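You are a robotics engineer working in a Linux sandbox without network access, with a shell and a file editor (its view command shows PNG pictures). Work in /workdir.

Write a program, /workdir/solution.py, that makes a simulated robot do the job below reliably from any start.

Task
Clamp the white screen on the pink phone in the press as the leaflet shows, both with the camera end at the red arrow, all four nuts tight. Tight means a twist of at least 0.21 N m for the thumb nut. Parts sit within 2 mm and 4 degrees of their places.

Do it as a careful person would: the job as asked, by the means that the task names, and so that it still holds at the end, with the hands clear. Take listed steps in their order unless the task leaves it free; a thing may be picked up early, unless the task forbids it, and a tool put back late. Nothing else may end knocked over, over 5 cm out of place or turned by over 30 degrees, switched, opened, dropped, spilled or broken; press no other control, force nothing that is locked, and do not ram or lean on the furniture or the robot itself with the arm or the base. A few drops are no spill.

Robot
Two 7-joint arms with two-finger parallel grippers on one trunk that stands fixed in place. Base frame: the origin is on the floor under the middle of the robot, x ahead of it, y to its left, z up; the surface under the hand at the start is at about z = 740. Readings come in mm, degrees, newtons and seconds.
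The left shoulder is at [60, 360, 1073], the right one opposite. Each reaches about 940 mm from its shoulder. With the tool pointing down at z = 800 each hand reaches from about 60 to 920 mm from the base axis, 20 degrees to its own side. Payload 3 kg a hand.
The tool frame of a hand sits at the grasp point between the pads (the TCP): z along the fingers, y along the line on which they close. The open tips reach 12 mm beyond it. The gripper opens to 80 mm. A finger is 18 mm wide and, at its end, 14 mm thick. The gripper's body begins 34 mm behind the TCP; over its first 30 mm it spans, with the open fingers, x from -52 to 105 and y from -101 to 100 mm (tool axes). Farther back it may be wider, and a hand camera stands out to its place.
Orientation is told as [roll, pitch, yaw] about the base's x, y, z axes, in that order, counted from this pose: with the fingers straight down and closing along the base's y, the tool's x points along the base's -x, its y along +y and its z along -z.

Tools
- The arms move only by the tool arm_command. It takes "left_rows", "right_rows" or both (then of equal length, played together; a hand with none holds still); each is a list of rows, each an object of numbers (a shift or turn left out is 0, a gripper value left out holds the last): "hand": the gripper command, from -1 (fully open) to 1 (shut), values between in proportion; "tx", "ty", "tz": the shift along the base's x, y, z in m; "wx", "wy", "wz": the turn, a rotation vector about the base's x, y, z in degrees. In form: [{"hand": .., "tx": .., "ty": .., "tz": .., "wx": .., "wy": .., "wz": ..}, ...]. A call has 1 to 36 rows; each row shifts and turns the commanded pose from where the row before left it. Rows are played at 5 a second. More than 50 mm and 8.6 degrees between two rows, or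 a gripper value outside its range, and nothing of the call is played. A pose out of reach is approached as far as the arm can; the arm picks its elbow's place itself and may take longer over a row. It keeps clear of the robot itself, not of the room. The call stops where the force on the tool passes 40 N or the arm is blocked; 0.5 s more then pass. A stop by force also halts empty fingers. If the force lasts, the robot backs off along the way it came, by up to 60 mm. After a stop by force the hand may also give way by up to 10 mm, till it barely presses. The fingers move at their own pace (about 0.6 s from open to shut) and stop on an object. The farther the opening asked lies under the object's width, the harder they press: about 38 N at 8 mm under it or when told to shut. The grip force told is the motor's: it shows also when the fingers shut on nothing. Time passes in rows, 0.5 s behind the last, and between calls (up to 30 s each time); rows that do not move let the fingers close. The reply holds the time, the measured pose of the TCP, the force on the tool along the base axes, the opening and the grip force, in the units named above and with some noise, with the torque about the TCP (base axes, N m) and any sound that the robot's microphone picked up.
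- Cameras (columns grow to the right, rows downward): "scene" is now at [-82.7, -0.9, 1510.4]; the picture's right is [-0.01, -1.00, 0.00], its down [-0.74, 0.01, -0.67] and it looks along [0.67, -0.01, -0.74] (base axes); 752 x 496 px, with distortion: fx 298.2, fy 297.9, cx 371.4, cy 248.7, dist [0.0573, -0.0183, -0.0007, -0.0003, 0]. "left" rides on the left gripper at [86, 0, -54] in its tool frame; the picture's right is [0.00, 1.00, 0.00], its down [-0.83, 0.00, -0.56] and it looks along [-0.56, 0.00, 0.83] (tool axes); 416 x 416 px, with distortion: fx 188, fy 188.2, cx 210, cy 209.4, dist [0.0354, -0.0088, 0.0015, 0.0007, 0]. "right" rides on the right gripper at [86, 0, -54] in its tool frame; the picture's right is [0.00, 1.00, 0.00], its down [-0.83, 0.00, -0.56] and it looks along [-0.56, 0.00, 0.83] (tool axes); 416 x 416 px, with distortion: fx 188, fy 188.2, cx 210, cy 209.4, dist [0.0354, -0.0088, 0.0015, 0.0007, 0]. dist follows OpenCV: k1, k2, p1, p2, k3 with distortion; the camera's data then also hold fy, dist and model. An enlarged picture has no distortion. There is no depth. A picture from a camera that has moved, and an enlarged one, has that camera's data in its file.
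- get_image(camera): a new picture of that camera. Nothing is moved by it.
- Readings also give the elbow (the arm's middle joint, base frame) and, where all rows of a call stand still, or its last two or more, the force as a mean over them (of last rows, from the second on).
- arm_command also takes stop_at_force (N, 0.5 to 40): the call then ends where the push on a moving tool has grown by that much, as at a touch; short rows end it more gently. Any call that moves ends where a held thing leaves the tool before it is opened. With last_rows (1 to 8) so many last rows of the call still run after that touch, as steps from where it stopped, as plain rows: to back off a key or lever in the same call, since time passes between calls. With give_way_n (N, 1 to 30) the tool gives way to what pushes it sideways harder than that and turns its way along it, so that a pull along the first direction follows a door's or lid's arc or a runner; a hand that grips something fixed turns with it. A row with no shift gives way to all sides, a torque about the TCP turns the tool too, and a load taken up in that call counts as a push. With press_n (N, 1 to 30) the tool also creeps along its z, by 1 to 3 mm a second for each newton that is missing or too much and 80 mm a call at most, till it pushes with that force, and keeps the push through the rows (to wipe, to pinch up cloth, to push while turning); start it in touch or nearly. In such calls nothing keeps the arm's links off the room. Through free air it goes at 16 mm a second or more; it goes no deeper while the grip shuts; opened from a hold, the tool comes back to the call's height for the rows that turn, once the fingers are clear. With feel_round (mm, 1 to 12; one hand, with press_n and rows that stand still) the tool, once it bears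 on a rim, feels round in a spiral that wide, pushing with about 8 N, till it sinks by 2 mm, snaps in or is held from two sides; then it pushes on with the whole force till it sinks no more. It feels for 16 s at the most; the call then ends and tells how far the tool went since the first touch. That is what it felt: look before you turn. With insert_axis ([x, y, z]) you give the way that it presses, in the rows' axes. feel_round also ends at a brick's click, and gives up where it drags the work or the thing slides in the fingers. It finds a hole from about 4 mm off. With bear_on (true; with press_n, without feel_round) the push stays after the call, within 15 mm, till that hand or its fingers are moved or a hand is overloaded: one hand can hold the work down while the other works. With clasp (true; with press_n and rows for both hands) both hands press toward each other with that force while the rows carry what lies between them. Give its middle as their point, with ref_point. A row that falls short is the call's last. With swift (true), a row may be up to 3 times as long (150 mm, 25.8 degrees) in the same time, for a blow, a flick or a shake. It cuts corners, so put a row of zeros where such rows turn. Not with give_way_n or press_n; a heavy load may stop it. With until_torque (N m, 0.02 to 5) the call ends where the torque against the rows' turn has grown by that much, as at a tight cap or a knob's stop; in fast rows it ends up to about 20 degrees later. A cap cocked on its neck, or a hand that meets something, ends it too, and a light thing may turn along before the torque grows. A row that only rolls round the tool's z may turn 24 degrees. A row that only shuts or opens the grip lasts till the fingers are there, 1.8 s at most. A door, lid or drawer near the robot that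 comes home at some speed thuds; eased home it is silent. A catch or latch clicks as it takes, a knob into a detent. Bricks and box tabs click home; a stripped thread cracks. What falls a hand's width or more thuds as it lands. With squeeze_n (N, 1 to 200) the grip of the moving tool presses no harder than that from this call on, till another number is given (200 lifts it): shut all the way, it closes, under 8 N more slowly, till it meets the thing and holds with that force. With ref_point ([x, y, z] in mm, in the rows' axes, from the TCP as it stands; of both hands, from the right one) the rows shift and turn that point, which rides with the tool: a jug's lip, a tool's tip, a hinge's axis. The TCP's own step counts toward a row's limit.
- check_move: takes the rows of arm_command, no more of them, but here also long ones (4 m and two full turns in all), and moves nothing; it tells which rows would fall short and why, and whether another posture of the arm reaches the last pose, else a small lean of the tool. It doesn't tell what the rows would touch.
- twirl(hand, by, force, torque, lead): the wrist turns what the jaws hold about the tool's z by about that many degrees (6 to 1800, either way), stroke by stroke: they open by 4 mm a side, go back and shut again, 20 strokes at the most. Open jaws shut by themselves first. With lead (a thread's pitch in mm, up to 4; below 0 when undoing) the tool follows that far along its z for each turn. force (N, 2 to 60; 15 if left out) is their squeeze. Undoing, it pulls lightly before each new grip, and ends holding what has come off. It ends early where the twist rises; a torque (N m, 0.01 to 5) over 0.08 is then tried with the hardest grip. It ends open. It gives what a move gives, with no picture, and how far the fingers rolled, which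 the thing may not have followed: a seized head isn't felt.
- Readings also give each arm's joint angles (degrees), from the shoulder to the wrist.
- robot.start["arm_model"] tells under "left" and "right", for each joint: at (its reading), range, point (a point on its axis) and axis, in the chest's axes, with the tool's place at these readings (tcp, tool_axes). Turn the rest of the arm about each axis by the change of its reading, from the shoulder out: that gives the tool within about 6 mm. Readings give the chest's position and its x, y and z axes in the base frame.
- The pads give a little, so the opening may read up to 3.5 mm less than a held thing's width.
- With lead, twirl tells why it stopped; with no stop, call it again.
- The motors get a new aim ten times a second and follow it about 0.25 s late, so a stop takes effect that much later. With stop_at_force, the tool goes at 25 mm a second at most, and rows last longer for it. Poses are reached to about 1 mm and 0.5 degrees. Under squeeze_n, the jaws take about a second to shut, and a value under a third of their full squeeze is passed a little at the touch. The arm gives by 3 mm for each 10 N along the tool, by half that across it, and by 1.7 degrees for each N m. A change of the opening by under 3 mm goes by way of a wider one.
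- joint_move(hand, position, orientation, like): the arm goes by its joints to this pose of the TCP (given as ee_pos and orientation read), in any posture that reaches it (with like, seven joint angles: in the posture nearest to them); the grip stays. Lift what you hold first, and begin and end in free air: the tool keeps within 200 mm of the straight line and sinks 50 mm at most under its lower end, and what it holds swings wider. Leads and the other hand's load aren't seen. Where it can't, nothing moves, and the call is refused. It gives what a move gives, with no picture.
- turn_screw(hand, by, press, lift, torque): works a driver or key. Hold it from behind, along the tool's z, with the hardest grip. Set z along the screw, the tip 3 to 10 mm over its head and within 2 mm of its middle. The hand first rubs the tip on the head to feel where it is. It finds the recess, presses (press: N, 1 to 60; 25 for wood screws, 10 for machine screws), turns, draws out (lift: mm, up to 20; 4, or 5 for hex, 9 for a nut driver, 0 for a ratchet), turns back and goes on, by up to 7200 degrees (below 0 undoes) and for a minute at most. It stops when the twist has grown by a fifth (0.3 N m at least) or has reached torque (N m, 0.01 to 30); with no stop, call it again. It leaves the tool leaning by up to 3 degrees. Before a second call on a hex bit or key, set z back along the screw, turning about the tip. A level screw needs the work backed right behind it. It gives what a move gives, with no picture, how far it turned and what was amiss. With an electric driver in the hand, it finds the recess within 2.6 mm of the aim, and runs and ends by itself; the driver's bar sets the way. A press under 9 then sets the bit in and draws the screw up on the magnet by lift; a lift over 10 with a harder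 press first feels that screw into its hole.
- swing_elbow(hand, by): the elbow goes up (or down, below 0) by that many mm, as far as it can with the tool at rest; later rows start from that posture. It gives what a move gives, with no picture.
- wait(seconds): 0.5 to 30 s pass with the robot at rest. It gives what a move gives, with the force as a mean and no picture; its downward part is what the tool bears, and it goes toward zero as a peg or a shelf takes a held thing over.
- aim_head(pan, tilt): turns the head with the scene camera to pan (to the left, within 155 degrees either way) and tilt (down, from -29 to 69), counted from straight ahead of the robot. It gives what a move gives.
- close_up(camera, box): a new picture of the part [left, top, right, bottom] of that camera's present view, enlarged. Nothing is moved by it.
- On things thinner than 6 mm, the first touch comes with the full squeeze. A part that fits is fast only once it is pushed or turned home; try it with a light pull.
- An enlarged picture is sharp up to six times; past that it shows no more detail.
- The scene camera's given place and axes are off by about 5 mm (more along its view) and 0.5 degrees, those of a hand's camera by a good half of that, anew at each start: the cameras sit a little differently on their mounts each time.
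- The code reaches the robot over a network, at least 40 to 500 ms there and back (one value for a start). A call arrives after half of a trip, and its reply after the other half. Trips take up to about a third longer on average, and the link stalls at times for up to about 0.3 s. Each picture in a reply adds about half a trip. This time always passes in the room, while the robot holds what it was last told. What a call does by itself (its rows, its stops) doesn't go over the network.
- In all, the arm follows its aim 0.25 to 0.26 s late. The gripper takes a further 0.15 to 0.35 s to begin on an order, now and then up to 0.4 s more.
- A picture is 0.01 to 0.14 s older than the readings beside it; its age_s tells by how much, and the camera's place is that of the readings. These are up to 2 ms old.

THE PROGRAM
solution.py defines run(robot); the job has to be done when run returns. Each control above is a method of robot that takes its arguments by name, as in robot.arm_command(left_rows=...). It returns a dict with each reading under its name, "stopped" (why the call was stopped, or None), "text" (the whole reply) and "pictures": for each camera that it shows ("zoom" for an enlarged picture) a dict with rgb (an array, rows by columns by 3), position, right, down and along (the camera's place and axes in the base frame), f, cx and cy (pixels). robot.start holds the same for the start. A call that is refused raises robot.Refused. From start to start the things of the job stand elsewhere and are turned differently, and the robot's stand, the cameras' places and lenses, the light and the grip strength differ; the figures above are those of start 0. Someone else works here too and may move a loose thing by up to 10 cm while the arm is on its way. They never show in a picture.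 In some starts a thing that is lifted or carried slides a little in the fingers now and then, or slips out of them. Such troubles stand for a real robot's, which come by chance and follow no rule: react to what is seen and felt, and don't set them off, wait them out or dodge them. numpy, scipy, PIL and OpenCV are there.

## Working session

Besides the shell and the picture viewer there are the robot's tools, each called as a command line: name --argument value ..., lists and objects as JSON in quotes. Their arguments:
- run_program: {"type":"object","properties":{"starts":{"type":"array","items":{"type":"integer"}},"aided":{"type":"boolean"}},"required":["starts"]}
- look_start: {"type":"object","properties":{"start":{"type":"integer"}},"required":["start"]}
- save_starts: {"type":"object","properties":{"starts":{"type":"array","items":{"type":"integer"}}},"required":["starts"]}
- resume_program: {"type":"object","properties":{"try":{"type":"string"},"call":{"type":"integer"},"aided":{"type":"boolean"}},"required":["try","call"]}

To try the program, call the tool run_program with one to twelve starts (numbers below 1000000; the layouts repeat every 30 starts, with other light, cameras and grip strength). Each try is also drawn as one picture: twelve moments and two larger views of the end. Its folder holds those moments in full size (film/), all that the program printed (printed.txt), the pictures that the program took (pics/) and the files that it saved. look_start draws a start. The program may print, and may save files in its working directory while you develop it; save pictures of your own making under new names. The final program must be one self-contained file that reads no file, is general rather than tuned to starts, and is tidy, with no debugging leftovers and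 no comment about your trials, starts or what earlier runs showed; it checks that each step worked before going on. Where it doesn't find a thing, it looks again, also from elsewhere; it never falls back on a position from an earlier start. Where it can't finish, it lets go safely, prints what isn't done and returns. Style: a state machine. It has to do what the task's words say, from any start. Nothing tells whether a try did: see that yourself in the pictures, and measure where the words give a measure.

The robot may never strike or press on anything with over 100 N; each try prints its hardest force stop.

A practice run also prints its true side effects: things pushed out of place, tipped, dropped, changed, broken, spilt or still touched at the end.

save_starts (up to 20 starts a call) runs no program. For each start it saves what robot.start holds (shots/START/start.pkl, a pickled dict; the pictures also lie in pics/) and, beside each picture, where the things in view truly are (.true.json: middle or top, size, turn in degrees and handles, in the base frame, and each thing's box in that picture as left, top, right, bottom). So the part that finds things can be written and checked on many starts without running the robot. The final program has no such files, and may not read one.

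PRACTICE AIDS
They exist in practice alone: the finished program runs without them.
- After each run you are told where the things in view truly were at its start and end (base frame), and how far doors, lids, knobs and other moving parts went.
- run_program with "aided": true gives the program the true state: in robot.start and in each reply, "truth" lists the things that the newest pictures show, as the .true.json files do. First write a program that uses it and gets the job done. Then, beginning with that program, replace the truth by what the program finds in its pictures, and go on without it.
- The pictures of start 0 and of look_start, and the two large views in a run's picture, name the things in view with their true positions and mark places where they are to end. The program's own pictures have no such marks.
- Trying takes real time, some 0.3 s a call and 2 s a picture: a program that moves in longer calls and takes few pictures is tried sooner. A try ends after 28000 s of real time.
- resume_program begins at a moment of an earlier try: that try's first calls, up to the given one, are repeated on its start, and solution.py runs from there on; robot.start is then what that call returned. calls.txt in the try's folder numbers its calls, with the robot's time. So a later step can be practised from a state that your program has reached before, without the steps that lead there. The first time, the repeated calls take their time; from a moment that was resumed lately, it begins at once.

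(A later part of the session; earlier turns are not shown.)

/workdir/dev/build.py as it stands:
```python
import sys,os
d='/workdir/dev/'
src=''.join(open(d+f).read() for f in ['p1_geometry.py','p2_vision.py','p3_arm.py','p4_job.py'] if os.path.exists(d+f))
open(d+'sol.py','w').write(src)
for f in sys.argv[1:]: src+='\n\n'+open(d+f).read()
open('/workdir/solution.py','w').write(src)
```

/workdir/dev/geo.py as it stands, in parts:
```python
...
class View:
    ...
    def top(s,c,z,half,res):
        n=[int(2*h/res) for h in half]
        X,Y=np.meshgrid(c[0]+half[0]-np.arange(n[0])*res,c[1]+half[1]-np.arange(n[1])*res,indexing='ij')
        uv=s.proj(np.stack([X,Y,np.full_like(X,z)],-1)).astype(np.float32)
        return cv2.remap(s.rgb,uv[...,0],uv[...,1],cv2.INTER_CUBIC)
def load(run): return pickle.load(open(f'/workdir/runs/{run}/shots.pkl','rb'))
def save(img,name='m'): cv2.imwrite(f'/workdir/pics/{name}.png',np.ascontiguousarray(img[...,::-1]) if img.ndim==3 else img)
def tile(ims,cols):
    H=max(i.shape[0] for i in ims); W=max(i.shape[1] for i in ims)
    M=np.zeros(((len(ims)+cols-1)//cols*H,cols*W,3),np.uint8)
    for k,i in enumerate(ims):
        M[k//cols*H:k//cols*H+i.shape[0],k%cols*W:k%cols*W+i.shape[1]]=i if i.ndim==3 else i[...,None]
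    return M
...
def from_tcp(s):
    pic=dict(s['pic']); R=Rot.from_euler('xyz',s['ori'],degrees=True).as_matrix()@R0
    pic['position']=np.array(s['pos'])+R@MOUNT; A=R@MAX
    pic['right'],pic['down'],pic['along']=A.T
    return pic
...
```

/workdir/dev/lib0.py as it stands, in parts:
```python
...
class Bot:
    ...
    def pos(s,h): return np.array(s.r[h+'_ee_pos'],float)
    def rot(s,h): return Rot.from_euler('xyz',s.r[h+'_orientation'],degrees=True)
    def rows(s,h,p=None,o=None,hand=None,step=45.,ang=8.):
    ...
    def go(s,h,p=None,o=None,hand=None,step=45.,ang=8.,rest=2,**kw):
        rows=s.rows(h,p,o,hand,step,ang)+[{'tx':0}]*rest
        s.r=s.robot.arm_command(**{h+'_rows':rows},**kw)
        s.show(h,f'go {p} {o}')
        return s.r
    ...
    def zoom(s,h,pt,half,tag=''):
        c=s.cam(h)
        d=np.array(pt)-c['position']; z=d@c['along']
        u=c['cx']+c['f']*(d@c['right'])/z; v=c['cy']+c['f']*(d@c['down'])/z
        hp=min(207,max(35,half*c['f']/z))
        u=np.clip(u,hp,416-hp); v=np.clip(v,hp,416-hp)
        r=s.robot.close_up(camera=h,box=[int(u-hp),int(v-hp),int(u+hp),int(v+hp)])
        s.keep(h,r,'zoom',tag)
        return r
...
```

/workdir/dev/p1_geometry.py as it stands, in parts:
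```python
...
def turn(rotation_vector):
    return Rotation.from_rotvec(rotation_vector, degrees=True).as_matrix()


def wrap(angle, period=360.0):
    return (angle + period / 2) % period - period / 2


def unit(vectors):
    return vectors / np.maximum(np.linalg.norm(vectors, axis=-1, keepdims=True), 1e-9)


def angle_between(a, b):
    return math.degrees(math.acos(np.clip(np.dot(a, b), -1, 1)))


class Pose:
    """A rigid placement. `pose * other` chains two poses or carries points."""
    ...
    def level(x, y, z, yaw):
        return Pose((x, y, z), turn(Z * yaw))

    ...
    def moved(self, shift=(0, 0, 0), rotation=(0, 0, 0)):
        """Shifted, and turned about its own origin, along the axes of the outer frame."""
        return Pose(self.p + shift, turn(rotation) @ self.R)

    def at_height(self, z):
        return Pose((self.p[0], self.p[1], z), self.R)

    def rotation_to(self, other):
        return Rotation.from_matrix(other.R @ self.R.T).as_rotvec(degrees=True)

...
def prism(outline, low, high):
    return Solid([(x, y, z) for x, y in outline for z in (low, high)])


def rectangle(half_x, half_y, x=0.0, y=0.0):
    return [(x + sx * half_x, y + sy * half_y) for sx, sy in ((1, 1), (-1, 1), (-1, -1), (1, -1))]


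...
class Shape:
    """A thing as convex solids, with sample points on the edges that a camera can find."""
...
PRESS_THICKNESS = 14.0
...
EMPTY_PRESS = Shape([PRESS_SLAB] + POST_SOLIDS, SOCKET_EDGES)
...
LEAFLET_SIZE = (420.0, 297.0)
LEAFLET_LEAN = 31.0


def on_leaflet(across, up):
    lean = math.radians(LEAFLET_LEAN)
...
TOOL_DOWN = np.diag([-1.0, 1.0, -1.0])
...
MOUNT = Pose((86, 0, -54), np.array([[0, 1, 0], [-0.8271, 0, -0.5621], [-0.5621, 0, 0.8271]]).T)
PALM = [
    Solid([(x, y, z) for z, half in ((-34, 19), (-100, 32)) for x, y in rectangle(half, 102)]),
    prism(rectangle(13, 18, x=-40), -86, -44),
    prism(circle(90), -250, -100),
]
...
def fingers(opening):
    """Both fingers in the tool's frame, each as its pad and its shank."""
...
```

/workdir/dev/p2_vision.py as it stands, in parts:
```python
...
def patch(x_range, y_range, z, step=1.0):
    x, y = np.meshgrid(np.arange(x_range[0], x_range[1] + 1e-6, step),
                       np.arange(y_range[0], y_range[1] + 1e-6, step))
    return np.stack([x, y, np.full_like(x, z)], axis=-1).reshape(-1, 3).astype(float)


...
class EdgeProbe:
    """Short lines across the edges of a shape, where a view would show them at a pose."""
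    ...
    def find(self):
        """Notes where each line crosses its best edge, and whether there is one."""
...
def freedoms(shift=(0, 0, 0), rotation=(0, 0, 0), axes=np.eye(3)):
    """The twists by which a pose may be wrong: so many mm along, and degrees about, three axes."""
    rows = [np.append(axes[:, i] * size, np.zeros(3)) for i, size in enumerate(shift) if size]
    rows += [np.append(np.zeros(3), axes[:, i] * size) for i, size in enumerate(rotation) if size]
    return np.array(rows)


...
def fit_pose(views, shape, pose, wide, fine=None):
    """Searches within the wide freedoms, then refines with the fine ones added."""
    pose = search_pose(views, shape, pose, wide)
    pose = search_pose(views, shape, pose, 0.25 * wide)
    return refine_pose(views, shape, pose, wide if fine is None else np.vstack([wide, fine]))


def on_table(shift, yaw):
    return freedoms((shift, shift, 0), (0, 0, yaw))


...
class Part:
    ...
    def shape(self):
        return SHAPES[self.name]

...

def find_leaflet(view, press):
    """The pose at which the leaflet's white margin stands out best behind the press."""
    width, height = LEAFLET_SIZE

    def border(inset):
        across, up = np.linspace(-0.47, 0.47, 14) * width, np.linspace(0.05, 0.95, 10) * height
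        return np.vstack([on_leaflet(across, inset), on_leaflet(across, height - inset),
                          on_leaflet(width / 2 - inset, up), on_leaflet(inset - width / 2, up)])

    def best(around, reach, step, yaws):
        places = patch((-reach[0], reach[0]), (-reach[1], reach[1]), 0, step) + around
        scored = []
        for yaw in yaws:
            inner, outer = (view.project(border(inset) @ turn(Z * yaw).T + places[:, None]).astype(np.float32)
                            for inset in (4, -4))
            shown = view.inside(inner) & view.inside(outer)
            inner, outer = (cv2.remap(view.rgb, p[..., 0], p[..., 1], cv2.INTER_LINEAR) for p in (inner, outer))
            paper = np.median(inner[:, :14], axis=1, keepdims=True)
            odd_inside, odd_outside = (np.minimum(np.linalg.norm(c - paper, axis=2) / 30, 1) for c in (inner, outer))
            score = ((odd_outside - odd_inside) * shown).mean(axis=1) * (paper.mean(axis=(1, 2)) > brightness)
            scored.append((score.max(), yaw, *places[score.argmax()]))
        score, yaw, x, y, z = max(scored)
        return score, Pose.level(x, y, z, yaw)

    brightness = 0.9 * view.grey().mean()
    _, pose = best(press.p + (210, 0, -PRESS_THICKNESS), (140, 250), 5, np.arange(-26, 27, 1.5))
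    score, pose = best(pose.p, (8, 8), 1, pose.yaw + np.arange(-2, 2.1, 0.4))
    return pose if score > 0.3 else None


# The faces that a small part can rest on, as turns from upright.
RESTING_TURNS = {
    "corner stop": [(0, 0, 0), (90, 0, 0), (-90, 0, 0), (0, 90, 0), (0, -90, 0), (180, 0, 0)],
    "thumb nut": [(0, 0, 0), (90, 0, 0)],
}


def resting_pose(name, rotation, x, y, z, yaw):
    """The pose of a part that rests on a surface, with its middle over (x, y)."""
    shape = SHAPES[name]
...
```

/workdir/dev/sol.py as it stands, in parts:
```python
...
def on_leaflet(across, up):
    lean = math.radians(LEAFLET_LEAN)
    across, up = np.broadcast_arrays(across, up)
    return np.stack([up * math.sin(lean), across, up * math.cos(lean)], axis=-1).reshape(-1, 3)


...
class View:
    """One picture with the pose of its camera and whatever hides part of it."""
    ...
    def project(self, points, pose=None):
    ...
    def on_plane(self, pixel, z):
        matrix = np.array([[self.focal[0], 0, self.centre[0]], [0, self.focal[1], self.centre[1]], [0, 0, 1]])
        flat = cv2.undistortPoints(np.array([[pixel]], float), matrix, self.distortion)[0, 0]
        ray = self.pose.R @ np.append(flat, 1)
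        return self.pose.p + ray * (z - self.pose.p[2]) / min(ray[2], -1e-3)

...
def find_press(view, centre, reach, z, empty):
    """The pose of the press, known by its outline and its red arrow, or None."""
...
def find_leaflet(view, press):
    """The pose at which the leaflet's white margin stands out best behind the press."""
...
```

View /workdir/pics/m.png

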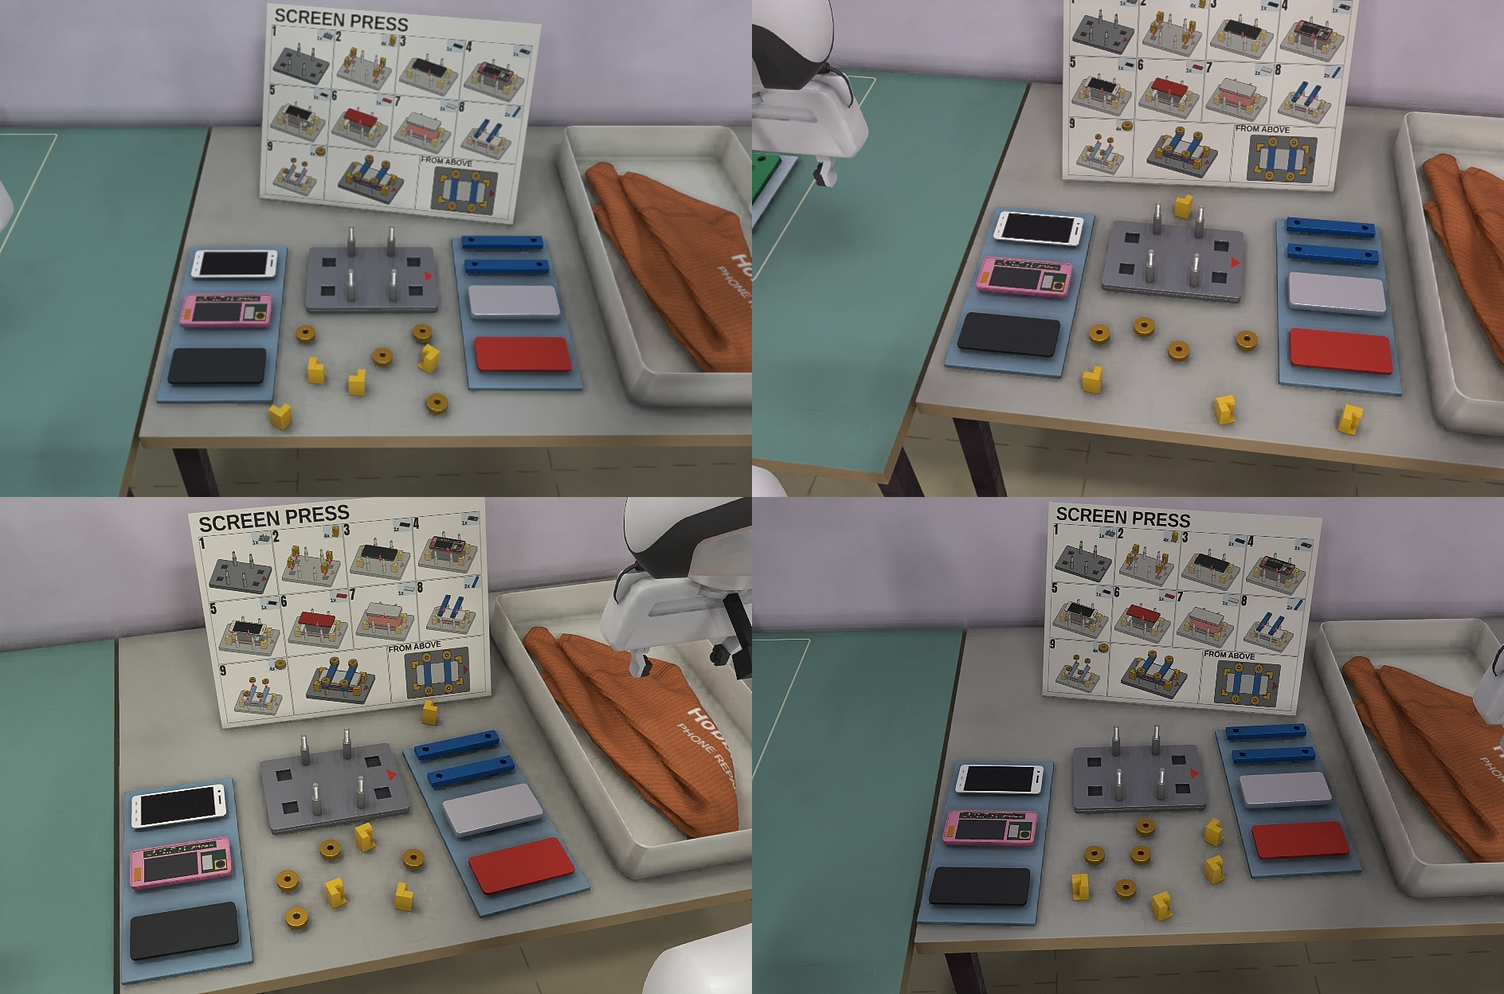

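```bash
cd /workdir/dev; cat > /tmp/a.py <<'E'
import sys; sys.path.insert(0,'/workdir/dev')
from sol import *
import geo
ims=[]
for s in (4,6,7,8):
    v=View(geo.load(f'007_start{s}')[1])
    P=find_press(v,v.on_plane(v.size/2,750),400,754,True)
    L=find_leaflet(v,P)
    print(s,P.p.round(),L and (L.p.round(),L.yaw))
    if L is None: continue
    a,u=np.meshgrid(np.arange(240,-240,-.7),np.arange(320,-20,-.7))
    px=v.project(L*on_leaflet(a,u)).reshape(a.shape+(2,)).astype(np.float32)
    im=cv2.remap(v.rgb,px[...,0],px[...,1],cv2.INTER_CUBIC).clip(0,255).astype(np.uint8)
    for k in range(-200,201,100): cv2.line(im,(int((240-k)/.7),0),(int((240-k)/.7),12),(255,0,0),1)
    for k in range(0,301,100): cv2.line(im,(0,int((320-k)/.7)),(12,int((320-k)/.7)),(255,0,0),1)
    g=im.mean(2)
    from scipy.ndimage import median_filter
    r=np.median(median_filter(g,(15,1))-g,axis=1); c=np.median((median_filter(g,(1,15))-g)[80:400],axis=0)
    print([round(320-.7*i,1) for i in range(1,len(r)-1) if r[i]>5 and r[i]>=r[i-1] and r[i]>r[i+1]],[round(240-.7*i,1) for i in range(1,len(c)-1) if c[i]>5 and c[i]>=c[i-1] and c[i]>c[i+1]])
    ims.append(im)
geo.save(geo.tile(ims,2))
E
python3 /tmp/a.py
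```

```text
4 [623.  37. 754.] (array([804.,  95., 740.]), -7.699999999999999)
[271.0, 182.8, 95.3, 7.8, -2.0] [207.1, 106.3, 4.8, -96.7, -196.8]
6 [669. -81. 754.] (array([829., -78., 740.]), -2.7000000000000006)
[272.4, 184.9, 96.0, 8.5, -1.3] [197.3, 97.2, -4.3, -106.5, -208.0]
7 [668. -82. 754.] (array([812., -63., 740.]), -10.999999999999996)
[184.2, 95.3, -3.4] [198.7, 97.2, -5.0, -106.5, -208.0]
8 [712. -65. 754.] (array([1059., -171.,  740.]), -9.100000000000001)
[191.2, 93.9, -3.4] [135.0, 22.3, -89.7, -201.7]
```

View /workdir/pics/m.png

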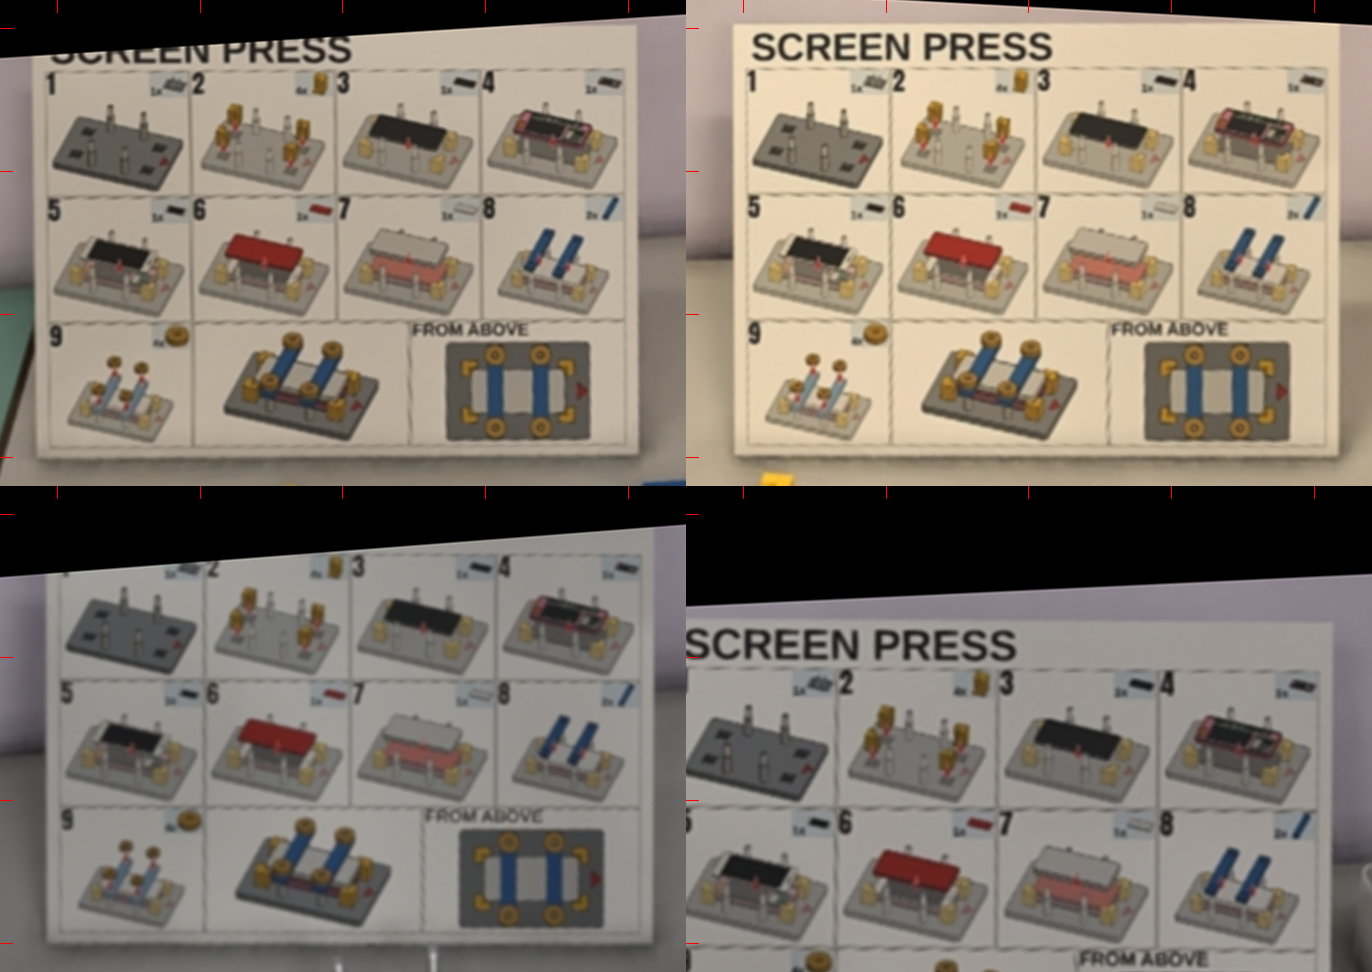

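```bash
cd /workdir/dev; python3 - <<'E'
s=open('p2_vision.py').read()
a=s.index('def find_leaflet'); b=s.index('# The faces that a small part can rest on')
s=s[:a]+'''def find_leaflet(view, press):
    """The pose of the leaflet behind the press, known by its ruled grid of drawings, or None."""
    rules = np.vstack([on_leaflet(np.linspace(-195, 195, 14), up) for up in LEAFLET_ROWS]
                      + [on_leaflet(across, np.linspace(105, 260, 8)) for across in LEAFLET_COLUMNS])
    drawings = np.vstack([on_leaflet(np.array([-152, -50, 50, 152]) + aside, up)
                          for up in (135, 222) for aside in (-15, 0, 15)]
                         + [on_leaflet(np.array([45, 10, -95, -130, -155]), 48)])
    grey = view.rgb.mean(axis=2)
    paper = cv2.morphologyEx(grey, cv2.MORPH_CLOSE, np.ones((5, 5)))
    line = np.minimum((paper - grey) / (paper + 5), 0.06) / 0.06

    def contrast(read):
        lanes = np.quantile(read(paper, rules), 0.2, axis=1)
        return (lanes - read(grey, drawings).mean(axis=1)) / (lanes + 30)

    def best(around, reach, step, yaws, score):
        places = patch((-reach[0], reach[0]), (-reach[1], reach[1]), 0, step) + around
        scored = []
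        for yaw in yaws:
            def read(image, points):
                pixels = view.project(points @ turn(Z * yaw).T + places[:, None]).astype(np.float32)
                return cv2.remap(image, pixels[..., 0], pixels[..., 1], cv2.INTER_LINEAR,
                                 borderMode=cv2.BORDER_REPLICATE)
            scores = score(read)
            scored.append((scores.max(), yaw, *places[scores.argmax()]))
        value, yaw, x, y, z = max(scored)
        return value, Pose.level(x, y, z, yaw)

    def ruled(read):
        return read(line, rules).mean(axis=1) + contrast(read)

    _, pose = best(press.p + (210, 0, -PRESS_THICKNESS), (150, 240), 10, np.arange(-27, 28, 3), contrast)
    _, pose = best(pose.p, (30, 16), 2, pose.yaw + np.arange(-8, 8.1, 1), ruled)
    value, pose = best(pose.p, (3, 3), 0.5, pose.yaw + np.arange(-1, 1.1, 0.25), ruled)
    print('leaf', value)
    return pose if value > 0.8 else None


'''+s[b:]
open('p2_vision.py','w').write(s)
s=open('p1_geometry.py').read()
s=s.replace('''LEAFLET_LEAN = 31.0
''','''LEAFLET_LEAN = 31.0
LEAFLET_ROWS = (8.0, 96.0, 184.0, 272.0)
LEAFLET_COLUMNS = (-202.5, -101.3, 0.0, 101.3, 202.5)
''')
open('p1_geometry.py','w').write(s)
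E
python3 build.py; timeout 560 python3 t_scene.py
```

```text
leaf 1.0509974
0 press [713. -18. 754.] -90.4 reach [755, 738] leaf (array([879., -40., 740.]), -10.8) [ 6.   0.8 12.4  2.8]
    12 pad 5 -0 q0.91|phone 5 -0 q0.79|plate 5 0 q0.78|pad 3 -0 q0.75|bar 7 0 q0.75|bar 7 -0 q0.70|plate!!WRONG 120 82 q0.58|stop!!WRONG 5 121 q0.56|stop 4 4 q0.97|stop 3 3 q0.98|stop 3 -0 q0.99|stop 4 -1 q0.96
leaf 1.0073816
1 press [677.  30. 754.] -90.5 reach [699, 730] leaf (array([858.,  -3., 740.]), -12.8) [ 6.6  1.1 13.8  3.5]
    15 pad 11 -1 q0.90|pad 9 -0 q0.89|bar 11 -0 q0.88|plate 10 -0 q0.83|bar 10 0 q0.76|screen 11 -1 q0.75|phone 8 -1 q0.61|pad!!WRONG 29 -2 q0.55|stop!!WRONG 11 -125 q0.57|stop!!WRONG 11 -118 q0.55|stop!!WRONG 11 -69 q0.56|stop 9 1 q1.00|stop 10 2 q1.00|stop 10 -1 q1.00|stop 10 -1 q1.00
leaf 1.0703342
2 press [723. -14. 754.] -89.8 reach [761, 748] leaf (array([879.,  46., 740.]), -1.8) [ 6.2  1.  14.5  2.4]
    15 pad 8 0 q0.99|pad 10 -0 q0.91|plate 11 -0 q0.79|phone 7 0 q0.76|bar 11 -0 q0.74|screen 8 1 q0.73|bar 10 0 q0.73|plate!!WRONG 185 86 q0.60|pad!!WRONG 22 -3 q0.60|plate!!WRONG 209 87 q0.59|plate!!WRONG 271 -4 q0.57|stop 9 3 q0.97|stop 10 4 q0.99|stop 10 -1 q0.84|stop 9 4 q1.00
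leaf 0.9562006
3 press [673.  32. 754.] -90.0 reach [695, 727] leaf (array([851.,  11., 740.]), 3.3) [ 5.8  0.8 14.8  2.5]
    14 pad 7 -0 q0.90|bar 9 -0 q0.89|pad 6 -0 q0.89|bar 8 -0 q0.87|plate 8 -0 q0.81|phone 4 0 q0.81|screen 7 -0 q0.72|plate!!WRONG 179 14 q0.67|plate!!WRONG 165 86 q0.65|stop!!WRONG 8 -71 q0.57|stop 6 3 q0.96|stop 6 -0 q1.00|stop 6 -3 q1.00|stop 11 3 q1.00
leaf 1.1571512
4 press [623.  37. 754.] -89.6 reach [649, 689] leaf (array([803.,  98., 740.]), -7.2) [ 6.2  1.  12.9  3. ]
    17 pad 12 1 q0.96|plate 12 1 q0.87|bar 12 1 q0.83|bar 12 1 q0.79|pad 7 0 q0.75|screen 7 0 q0.74|plate!!WRONG 173 -90 q0.71|plate!!WRONG 170 33 q0.68|phone 5 1 q0.63|plate!!WRONG 266 -1 q0.56|stop!!WRONG 12 -44 q0.53|nut 17 -11 q0.56|stop!!WRONG 11 -60 q0.58|stop 11 3 q0.98|stop 10 3 q0.98|stop 10 5 q1.00|stop 11 -4 q1.00
leaf 1.2056165
5 press [ 616. -122.  754.] -90.2 reach [736, 605] leaf (array([ 769., -193.,  740.]), -2.0) [ 5.6  0.6 14.5  3.7]
    16 pad 4 -0 q1.00|bar 2 -1 q0.95|bar 2 -1 q0.93|plate 2 -1 q0.91|pad 1 -1 q0.77|phone 4 -0 q0.74|pad!!WRONG 12 -2 q0.73|screen 15 -0 q0.66|plate!!WRONG 92 -75 q0.66|stop!!WRONG 5 112 q0.56|stop!!WRONG 3 178 q0.60|stop!!WRONG 6 28 q0.56|stop 2 3 q1.00|stop 3 -2 q1.00|stop 3 4 q1.00|stop 3 0 q1.00
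leaf 1.2061132
6 press [669. -81. 754.] -90.1 reach [751, 670] leaf (array([829., -83., 740.]), -2.8) [ 6.2  0.8 16.9  2.8]
    16 pad 11 0 q1.00|bar 12 0 q0.91|bar 12 0 q0.89|phone 10 -0 q0.89|plate 12 0 q0.87|pad 11 0 q0.75|plate!!WRONG 182 85 q0.70|screen 11 0 q0.69|plate!!WRONG 159 84 q0.66|nut 15 -5 q0.53|stop!!WRONG 11 74 q0.55|stop 10 1 q1.00|stop 9 0 q0.95|stop 12 3 q0.98|stop 10 2 q1.00|stop!!WRONG 11 -50 q0.54
leaf 1.0922533
7 press [668. -82. 754.] -90.2 reach [751, 668] leaf (array([810., -67., 740.]), -11.2) [ 6.7  1.  15.4  2.4]
    17 bar 12 -0 q0.96|bar 12 -0 q0.94|plate 11 -0 q0.85|phone 11 -1 q0.80|pad 11 -1 q0.78|pad!!WRONG 6 -1 q0.75|pad 10 -0 q0.71|screen 25 -1 q0.71|plate!!WRONG 176 75 q0.60|screen!!WRONG 30 -1 q0.59|plate!!WRONG 140 71 q0.58|screen!!WRONG 14 -2 q0.57|stop!!WRONG 10 99 q0.57|stop 10 3 q1.00|stop 12 -6 q0.90|stop 11 -4 q1.00|stop 11 6 q1.00
leaf 0.9596889
8 press [712. -65. 754.] -90.1 reach [779, 716] leaf (array([ 887., -123.,  740.]), -10.0) [ 6.8  0.9 15.   2.5]
    15 pad 3 -1 q0.94|bar 11 -0 q0.87|pad 9 -0 q0.87|bar 11 -0 q0.86|plate 8 -0 q0.79|phone 6 -1 q0.79|plate!!WRONG 109 76 q0.74|plate!!WRONG 122 75 q0.63|screen 10 -1 q0.63|bar 27 -0 q0.59|stop!!WRONG 6 8 q0.56|stop 4 -1 q1.00|stop 7 4 q0.98|stop 5 0 q1.00|stop 6 3 q0.99
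leaf 1.1536127
9 press [618. -16. 754.] -89.8 reach [673, 656] leaf (array([745.,  -3., 740.]), -0.8) [ 5.8  0.8 13.3  3.1]
    18 pad 4 -0 q0.96|bar 5 -0 q0.95|bar 5 -0 q0.94|plate 5 -0 q0.89|phone 6 -0 q0.82|pad 4 -0 q0.80|pad!!WRONG 20 -0 q0.80|plate!!WRONG 152 86 q0.68|plate!!WRONG 171 84 q0.60|screen!!WRONG 30 -3 q0.58|stop!!WRONG 5 159 q0.56|stop!!WRONG 4 111 q0.57|stop!!WRONG 5 173 q0.57|stop!!WRONG 5 76 q0.55|stop 5 0 q1.00|stop 4 -0 q1.00|stop 4 -0 q1.00|stop 4 -2 q1.00
```

```bash
cd /workdir/dev; python3 fit1.py tcp base,quad | tail -3; cat > /tmp/a.py <<'E'
import sys; sys.path.insert(0,'/workdir/dev')
import geo,numpy as np,cv2
x=np.load('/tmp/x_tcp.npy')
S=geo.load('004_start0')
print([(i,s['tag'],np.round(s['pos']),np.round(s['ori'])) for i,s in enumerate(S) if s['tag']=='base'])
ims=[]
for s in [s for s in S if s['tag']=='base'][:4]:
    v=geo.View(geo.from_tcp(s),x[:7])
    im=v.top(x[7:9],x[9],(80,105),.3)
    ims.append(im)
geo.save(geo.tile(ims,2))
E
python3 /tmp/a.py
```

```text
1 [-2.57, 1.85, -2.59, -0.28, -0.21, 0.03, -0.07, 715.05, -20.22, 753.58, -90.0, 64.14, 31.11, 10.32, 0.04, 0.17] 2004 0.118
1 [-2.56, 1.85, -2.59, -0.28, -0.21, 0.03, -0.07, 715.05, -20.22, 753.58, -90.0, 64.14, 31.11, 10.32, 0.04, 0.17] 2004 0.117
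[0.12, 0.17, 0.09, 0.06, 0.06, 0.26, 0.05, 0.3, 0.05, 0.19, 0.12, 0.24, 0.08, 0.15, 0.11, 0.1, 0.09, 0.13, 0.19, 0.13, 0.15, 0.1, 0.09, 0.08, 0.06, 0.11, 0.15, 0.1, 0.16, 0.15, 0.12, 0.06, 0.09, 0.11, 0.14]
[(1, 'base', array([700.,  -9., 881.]), array([0., 0., 0.])), (7, 'base', array([700., -41., 880.]), array([ -0.,   0., -90.])), (13, 'base', array([690.,  20., 880.]), array([-0.,  0., 90.])), (19, 'base', array([640., -10., 880.]), array([ 0., 20.,  0.])), (25, 'base', array([640., -10., 840.]), array([  0., -20.,  -0.])), (31, 'base', array([691., -10., 860.]), array([20., -0.,  0.])), (37, 'base', array([690., -10., 860.]), array([-20.,  -0.,   0.]))]
```

View /workdir/pics/m.png

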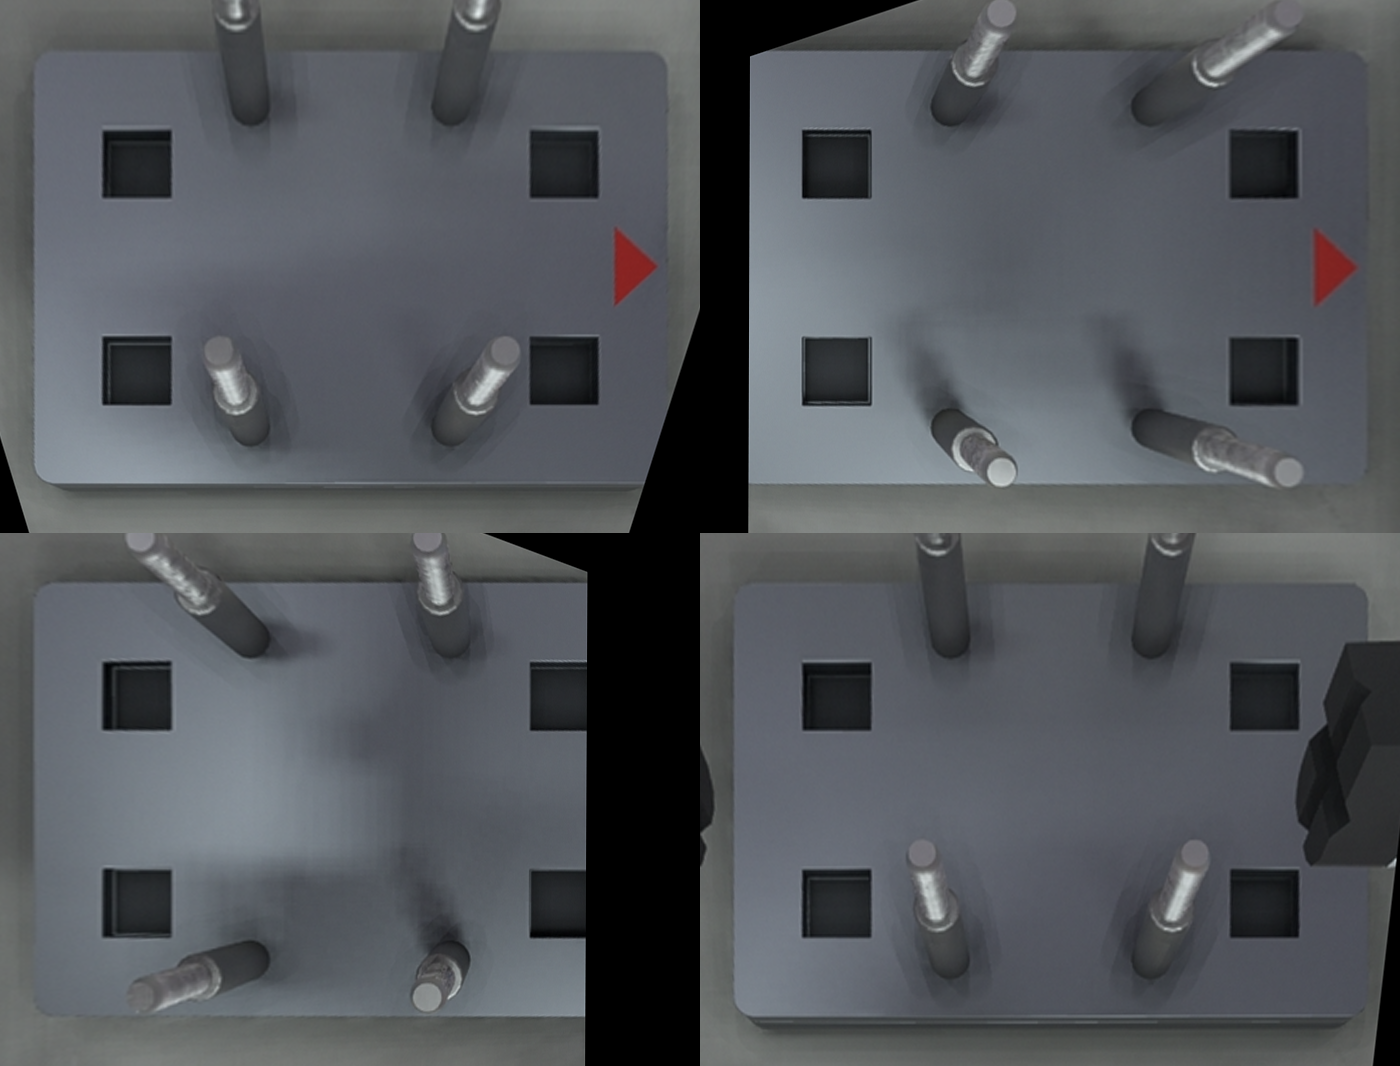

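```bash
cd /workdir/dev; sed -i "/print('leaf', value)/d" p2_vision.py; sed -i 's/^ARROW = .*/ARROW = [(79.5, 12.0), (79.5, -12.0), (92.3, 0.0)]/' p1_geometry.py
cat > p3_arm.py <<'E'
# --------------------------------------------------------------------------- the arms

class Setback(Exception):
    """A step did not work out, and the work has to be looked at afresh."""


def tool_pose(x, y, z, yaw, lean=(0, 0, 0)):
    """The tool pointing down, turned by yaw and then leant by a rotation vector."""
    return Pose((x, y, z), turn(lean) @ turn(Z * yaw) @ TOOL_DOWN)


def yaw_and_lean(tool):
    lean = unit(np.cross(-Z, tool.R[:, 2])) * angle_between(-Z, tool.R[:, 2])
    return Pose(R=turn(-lean) @ tool.R @ TOOL_DOWN).yaw, lean


class Link:
    """The robot, with its newest readings."""

    def __init__(self, robot):
        self.robot = robot
        self.readings = dict(robot.start)

    def call(self, control, **arguments):
        try:
            reply = getattr(self.robot, control)(**arguments)
        except self.robot.Refused as refusal:
            raise Setback(f"{control} was refused: {refusal}") from refusal
        self.readings.update(reply)
        return reply

    def close_up(self, camera, lens, points):
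        """An enlarged picture of that part of a camera's view which holds these points."""
        pixels = lens.project(points)
        low, high = pixels.min(axis=0), pixels.max(axis=0)
        half = lens.size / 2 * np.clip(((high - low) / lens.size).max(), 0.17, 0.995)
        middle = np.clip((low + high) / 2, half, lens.size - half)
        box = [int(value) for value in (*(middle - half), *(middle + half))]
        return self.call("close_up", camera=camera, box=box)["pictures"]["zoom"]


class Arm:
    """One arm with its gripper and its camera."""

    STILL = {"tx": 0.0}
    REACH = 795.0
    WRIST_RANGE = (-192.0, 102.0)
    EASY_JOINTS = [9.0, 3.0, 5.0, 125.0, 0.0, 51.0, 15.0]

    def __init__(self, link, name):
        self.link, self.name = link, name
        self.side = 1 if name == "left" else -1
        self.shoulder = np.array([60.0, 360.0 * self.side])
        self.lens = View(link.robot.start["pictures"][name])
        self.mount = MOUNT
        self.parked = False

    def reading(self, what):
        return self.link.readings[f"{self.name}_{what}"]

    @property
    def pose(self):
        rotation = Rotation.from_euler("xyz", self.reading("orientation"), degrees=True)
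        return Pose(self.reading("ee_pos"), rotation.as_matrix() @ TOOL_DOWN)

    @property
    def opening(self):
        return self.reading("width")

    def bearing(self, tool):
        offset = tool.p[:2] - self.shoulder
        return math.degrees(math.atan2(offset[1], offset[0]))

    def wrist_angle(self, tool):
        """About what the last joint reads with the tool at this pose."""
        return wrap(self.side * (yaw_and_lean(tool)[0] - self.bearing(tool)) + 45) - 45

    def stretch(self, tool):
        return float(np.linalg.norm((tool * (0, 0, -200))[:2] - self.shoulder))

    def reaches(self, tool):
        low, high = self.WRIST_RANGE
        return low < self.wrist_angle(tool) < high and 250 < self.stretch(tool) < self.REACH

    def rows_between(self, start, goal, step, turn_step=8.0):
        """A straight line, turning the way round that the wrist can follow."""
        yaws = [self.bearing(tool) + self.side * self.wrist_angle(tool) for tool in (start, goal)]
        leans = [yaw_and_lean(tool)[1] for tool in (start, goal)]
        angle = abs(yaws[1] - yaws[0]) + np.linalg.norm(leans[1] - leans[0])
        count = max(1, math.ceil(np.linalg.norm(goal.p - start.p) / step), math.ceil(angle / turn_step))
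        way = [tool_pose(*(start.p + s * (goal.p - start.p)), yaws[0] + s * (yaws[1] - yaws[0]),
                         leans[0] + s * (leans[1] - leans[0])) for s in np.linspace(0, 1, count + 1)]
        return [dict(zip(("tx", "ty", "tz", "wx", "wy", "wz"),
                         map(float, (*(b.p - a.p) / 1000, *a.rotation_to(b)))))
                for a, b in zip(way, way[1:])]

    def play(self, rows, **options):
        """Plays the rows; tells why they were stopped, or None."""
        self.parked = False
        for first in range(0, len(rows), 36):
            reply = self.link.call("arm_command", **{f"{self.name}_rows": rows[first:first + 36]}, **options)
            if reply["stopped"]:
                return reply["stopped"]
        return None

    def move(self, *goals, step=40.0, **options):
        poses = [self.pose, *goals]
        rows = [row for a, b in zip(poses, poses[1:]) for row in self.rows_between(a, b, step)]
        return self.play(rows + [self.STILL], **options)

    def travel(self, goal, height):
        """Goes to the goal by way of a safe height."""
        way = [pose.at_height(height) for pose in (self.pose, goal) if pose.p[2] < height - 1]
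        stopped = self.move(*way, goal)
        if stopped or np.linalg.norm(self.pose.p - goal.p) > 8 or np.linalg.norm(self.pose.rotation_to(goal)) > 4:
            raise Setback(f"the {self.name} hand did not get where it was sent ({stopped})")

    def set_opening(self, opening, **options):
        self.play([{"hand": float(np.clip(1 - opening / 40, -1, 1))}] + [self.STILL] * 2, **options)

    def park(self):
        """Goes aside, out of the other arm's way and out of the scene camera's sight of the work."""
        if not self.parked:
            rest = tool_pose(450, 460 * self.side, 1020, 0)
            self.travel(rest, 960)
            self.link.call("joint_move", hand=self.name, position=rest.p.tolist(), orientation=[0, 0, 0],
                           like=self.EASY_JOINTS)
            self.parked = True

    def look(self, points, hidden_by=()):
        """A view of these points from the hand's camera."""
        self.lens.pose = self.pose * self.mount
        picture = self.link.close_up(self.name, self.lens, points)
        own = [(self.pose, solid) for solid in fingers(self.opening) + PALM]
        return View(picture, self.pose * self.mount, own + list(hidden_by))


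def box_round(pose, shape, margin):
    """The corners of a box that holds a shape with a margin round it."""
    spare = np.array([margin, margin, 1.0])
    return pose * np.array(list(itertools.product(*zip(shape.low - spare, shape.high + spare))))


def calibrate_camera(arm, press):
    """Finds how the hand's camera sits on its mount, from several sights of the empty press.

    Returns the pose of the press, which is measured along with it.
    """
    sockets = Shape([prism(rectangle(75, 42), -1, 0)])
    views, tools = [], []
    for yaw, lean, height in ((0, 0, 115), (0, 22, 105), (-60, -14, 125), (-140, 0, 115)):
        yaw *= arm.side
        camera = tool_pose(0, 0, 0, yaw, turn(Z * yaw) @ Y * lean)
        sight = (camera * MOUNT).p + camera.R @ unit(np.array([-0.25, 0, 1.0])) * 10
        ray = sight - (camera * MOUNT).p
        spot = (camera * MOUNT).p + ray * (-height - (camera * MOUNT).p[2]) / ray[2]
        tool = camera.moved(press.p - spot)
        shortfall = max(0.0, arm.stretch(tool) - arm.REACH + 15)
        tool = tool.moved(shortfall * unit(np.append(arm.shoulder - tool.p[:2], 0)))
        arm.travel(tool, press.p[2] + 115)
        views.append(arm.look(box_round(press, sockets, 18 if not views else 8)))
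        tools.append(arm.pose)
        if len(views) == 1:
            press, _ = fit_pose(views, EMPTY_PRESS, press, on_table(18, 4))
    seen = [fit_pose([view], EMPTY_PRESS, press, on_table(10, 2), freedoms((0, 0, 4), (1, 1, 0)))[0] for view in views]
    probes = [EdgeProbe(view, EMPTY_PRESS, pose, 0.8).find() for view, pose in zip(views, seen)]

    def unpack(values):
        return MOUNT * Pose(values[:3], turn(values[3:6])), press.moved(values[6:9], Z * values[9])

    def residuals(values):
        mount, pose = unpack(values)
        errors = [probe.errors(pose, tool * mount) for probe, tool in zip(probes, tools)]
        return np.concatenate(errors + [values[:6] * (0.05, 0.05, 0.05, 0.3, 0.3, 0.3)])

    values = np.zeros(10)
    for scale in (1.0, 0.2, 0.15):
        values = least_squares(residuals, values, loss="soft_l1", f_scale=scale).x
        mount, pose = unpack(values)
        for view, tool in zip(views, tools):
            view.pose = tool * mount
        probes = [EdgeProbe(view, EMPTY_PRESS, pose, 0.8).find() for view in views]
    errors = np.abs(residuals(values))
    print('calib', arm.name, values.round(2), pose.p.round(2), round(pose.yaw, 2), len(errors), np.median(errors).round(3))
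    if len(errors) < 200 or np.median(errors) > 0.3:
        raise Setback(f"the {arm.name} camera could not be calibrated on the press")
    arm.mount = mount
    return pose


E
cat > dbg.py <<'E'
import pickle as _pk
_shots=[]
_call=Link.call
def _logged(self,control,**a):
    r=_call(self,control,**a)
    h=a.get('hand') or a.get('camera') or ('left' if 'left_rows' in a else 'right')
    R=self.readings
    if h=='scene':
        if control in('close_up','get_image'): _shots.append(dict(hand=h,pic=r['pictures']['zoom' if control=='close_up' else h]))
        return r
    if control=='close_up':
        _shots.append(dict(hand=h,pic=r['pictures']['zoom'],pos=R[h+'_ee_pos'],ori=R[h+'_orientation'],width=R[h+'_width'],t=R['t']))
        print(f'  [shot {len(_shots)-1}]')
    else:
        o={k:v for k,v in a.items() if not k.endswith('_rows') and k not in('hand','like','position','orientation')}
        extra=[l for l in r['text'].split('\n') if l and not l.startswith(('left','right','chest','head','t:'))]
        print('  ',control[:5],h[0],o or '',R['t'],R[h+'_ee_pos'],R[h+'_orientation'],'F',R[h+'_force'],'Tz',R[h+'_ft_torque'][2],'w',R[h+'_width'],R[h+'_grasp_force'],'j7',R[h+'_joint angles'][6],r['stopped'] or '',extra or '')
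    return r
Link.call=_logged
def dump(): _pk.dump(_shots,open('shots.pkl','wb'))
def ps(p): 
    return f"{p.p.round(1)} yaw {p.yaw:.1f} tilt {p.tilt:.1f}"
E
cat > x1.py <<'E'
def run(robot):
    try: explore(robot)
    finally: dump()
def explore(robot):
    link=Link(robot); L,R=Arm(link,'left'),Arm(link,'right')
    R.park()
    press=Pose.level(713,-18,754,-90.4)
    p1=calibrate_camera(L,press); print(L.mount.p,L.mount.R.tolist())
    r=robot.check_move(left_rows=[{'tx':.3}]); print({k:v for k,v in r.items() if k!='pictures'})
    r=robot.check_move(left_rows=[{'tx':-.03}]); print({k:v for k,v in r.items() if k!='pictures'})
    # leaflet views
    for t in (tool_pose(700,60,900,0),tool_pose(700,-60,860,0,(0,-15,0))):
        L.travel(t,900); L.look(L.pose*np.array([[300,300,100],[-300,-300,100.]]))
    L.park()
    p2=calibrate_camera(R,p1); print(R.mount.p,R.mount.R.tolist())
    for t in (tool_pose(560,-300,930,0),tool_pose(620,-420,930,0),tool_pose(620,-230,900,-60)):
        R.travel(t,900); R.look(R.pose*np.array([[300,300,100],[-300,-300,100.]]))
    R.park()
E
python3 build.py dbg.py x1.py
```

```text
(no output)
```

run_program --starts '[0]' --aided true

```text
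start 0: the program ran to its end; ended at 54 s after 34 calls; force stops 0; side effects: none; picture: runs/009_start0/film.png
truly, at the start (base frame, mm): corner stop middle [532.0, 54.0, 755.0], turned 84.0 degrees; corner stop middle [551.0, -94.0, 755.0], turned -130.0 degrees; corner stop middle [461.0, 97.0, 755.0], turned 145.0 degrees; corner stop middle [512.0, 1.0, 755.0], turned 175.0 degrees; black rubber pad middle [540.0, 185.0, 757.0], turned -90.0 degrees; pink phone body middle [640.0, 185.0, 759.0], turned -90.0 degrees; white phone screen middle [740.0, 185.0, 756.0], turned -90.0 degrees; red rubber pad middle [559.0, -220.0, 757.0], turned -91.0 degrees; pressure plate middle [654.0, -221.0, 760.0], turned -91.0 degrees; clamp bar middle [729.0, -222.0, 760.0], turned -91.0 degrees; clamp bar middle [784.0, -222.0, 760.0], turned -91.0 degrees; thumb nut middle [603.0, 73.0, 747.0], turned 0.0 degrees; thumb nut middle [561.0, -33.0, 747.0], turned 164.0 degrees; thumb nut middle [482.0, -101.0, 747.0], turned 77.0 degrees; thumb nut middle [604.0, -89.0, 747.0], turned -59.0 degrees; phone parts board middle [640.0, 185.0, 747.0], turned -90.0 degrees
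truly, at the end (base frame, mm): corner stop middle [532.0, 54.0, 755.0], turned 84.0 degrees; corner stop middle [551.0, -94.0, 755.0], turned -130.0 degrees; corner stop middle [461.0, 97.0, 755.0], turned 145.0 degrees; corner stop middle [512.0, 1.0, 755.0], turned 175.0 degrees; black rubber pad middle [540.0, 185.0, 757.0], turned -90.0 degrees; pink phone body middle [640.0, 185.0, 759.0], turned -90.0 degrees; white phone screen middle [740.0, 185.0, 756.0], turned -90.0 degrees; red rubber pad middle [559.0, -220.0, 757.0], turned -91.0 degrees; pressure plate middle [654.0, -221.0, 760.0], turned -91.0 degrees; clamp bar middle [729.0, -222.0, 760.0], turned -91.0 degrees; clamp bar middle [784.0, -222.0, 760.0], turned -91.0 degrees; thumb nut middle [603.0, 73.0, 747.0], turned 0.0 degrees; thumb nut middle [561.0, -33.0, 747.0], turned 164.0 degrees; thumb nut middle [482.0, -101.0, 747.0], turned 77.0 degrees; thumb nut middle [604.0, -89.0, 747.0], turned -59.0 degrees; orange staff t-shirt middle [737.0, -487.0, 765.0]
': [603.0, 73.0, 747.0], 'size': [28.0, 28.0, 14.0], 'yaw': 0.0, 'tilt': 0, 'foot_top_z': [740.0, 754.0]}, {'name': 'thumb nut', 'centre': [561.0, -33.0, 747.0], 'size': [28.0, 28.0, 14.0], 'yaw': 164.0, 'tilt': 0, 'foot_top_z': [740.0, 754.0]}, {'name': 'thumb nut', 'centre': [482.0, -101.0, 747.0], 'size': [28.0, 28.0, 14.0], 'yaw': 77.0, 'tilt': 0, 'foot_top_z': [740.0, 754.0]}, {'name': 'thumb nut', 'centre': [604.0, -89.0, 747.0], 'size': [28.0, 28.0, 14.0], 'yaw': -59.0, 'tilt': 0, 'foot_top_z': [740.0, 754.0]}, {'name': 'press base', 'centre': [715.0, -20.0, 775.0], 'size': [190.0, 130.0, 69.0], 'yaw': -90.0, 'tilt': 0, 'foot_top_z': [740.0, 809.0]}]}
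   arm_c l  20.7 [699.8, 61.1, 899.8] [-0.1, -0.1, 0.1] F [-0.1, 0.1, -0.3] Tz 0.02 w 80.0 0.0 j7 27.9  
  [shot 4]
   arm_c l  22.6 [699.4, -61.2, 859.8] [0.2, -14.7, -0.1] F [0.2, -0.3, 0.6] Tz 0.0 w 80.0 0.2 j7 45.6  
  [shot 5]
   arm_c l  27.3 [450.2, 460.2, 1020.6] [-0.1, -0.3, -0.1] F [0.4, -0.1, 0.4] Tz 0.0 w 80.0 0.0 j7 -9.3  
   joint l  28.1 [450.3, 460.0, 1020.5] [0.0, -0.3, -0.1] F [-0.1, -0.2, -1.0] Tz 0.0 w 80.0 0.0 j7 -9.2  
   arm_c r  31.9 [755.2, -18.9, 868.8] [0.0, 0.0, 0.0] F [0.2, 0.4, -0.7] Tz -0.03 w 80.2 0.1 j7 27.6  
  [shot 6]
   arm_c r  33.8 [708.0, -64.6, 859.7] [0.0, 22.0, 0.1] F [-0.3, 0.8, 0.6] Tz 0.0 w 80.2 0.1 j7 22.5  
  [shot 7]
   arm_c r  37.3 [723.5, -10.0, 878.2] [0.1, -13.9, 59.9] F [-0.3, 1.2, -0.2] Tz 0.0 w 80.2 0.0 j7 -30.8  
  [shot 8]
   arm_c r  40.6 [682.6, 7.8, 868.8] [-0.1, -0.1, 140.2] F [-0.3, 0.2, 0.2] Tz 0.02 w 80.2 0.0 j7 -96.4  
  [shot 9]
calib right [-0.8  -3.25  2.72 -0.27 -0.09 -0.05 -0.68  0.13 -0.45  0.09] [714.96 -20.04 753.57] -89.93 498 0.12
[ 87.15538308  -0.8019837  -49.92260828] [[-0.0002623740527738188, -0.8244347921815621, -0.5660017885134293], [0.999998358160163, 0.0007985151574976041, -0.001626668534636912], [0.0017930431426003955, -0.5660012860247611, 0.8244332290820193]]
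   arm_c r  46.5 [561.2, -299.7, 930.7] [0.0, 0.1, -0.2] F [-0.4, -0.2, -0.1] Tz -0.01 w 80.2 0.0 j7 7.9  
  [shot 10]
   arm_c r  48.2 [620.1, -420.2, 930.0] [0.1, -0.2, 0.0] F [0.2, 0.3, -0.6] Tz -0.03 w 80.2 0.0 j7 -5.6  
  [shot 11]
   arm_c r  50.7 [619.7, -230.5, 898.4] [0.0, -0.1, -60.0] F [1.0, 0.3, 0.6] Tz -0.03 w 80.2 0.0 j7 73.6  
  [shot 12]
   arm_c r  53.6 [450.2, -457.3, 1020.2] [-0.2, 0.1, 0.1] F [0.2, -0.6, -0.4] Tz 0.01 w 80.2 0.0 j7 -8.9  
   joint r  54.4 [449.9, -459.8, 1020.1] [-0.2, 0.1, 0.1] F [-0.6, 0.3, 0.3] Tz 0.0 w 80.2 0.1 j7 -9.1
```

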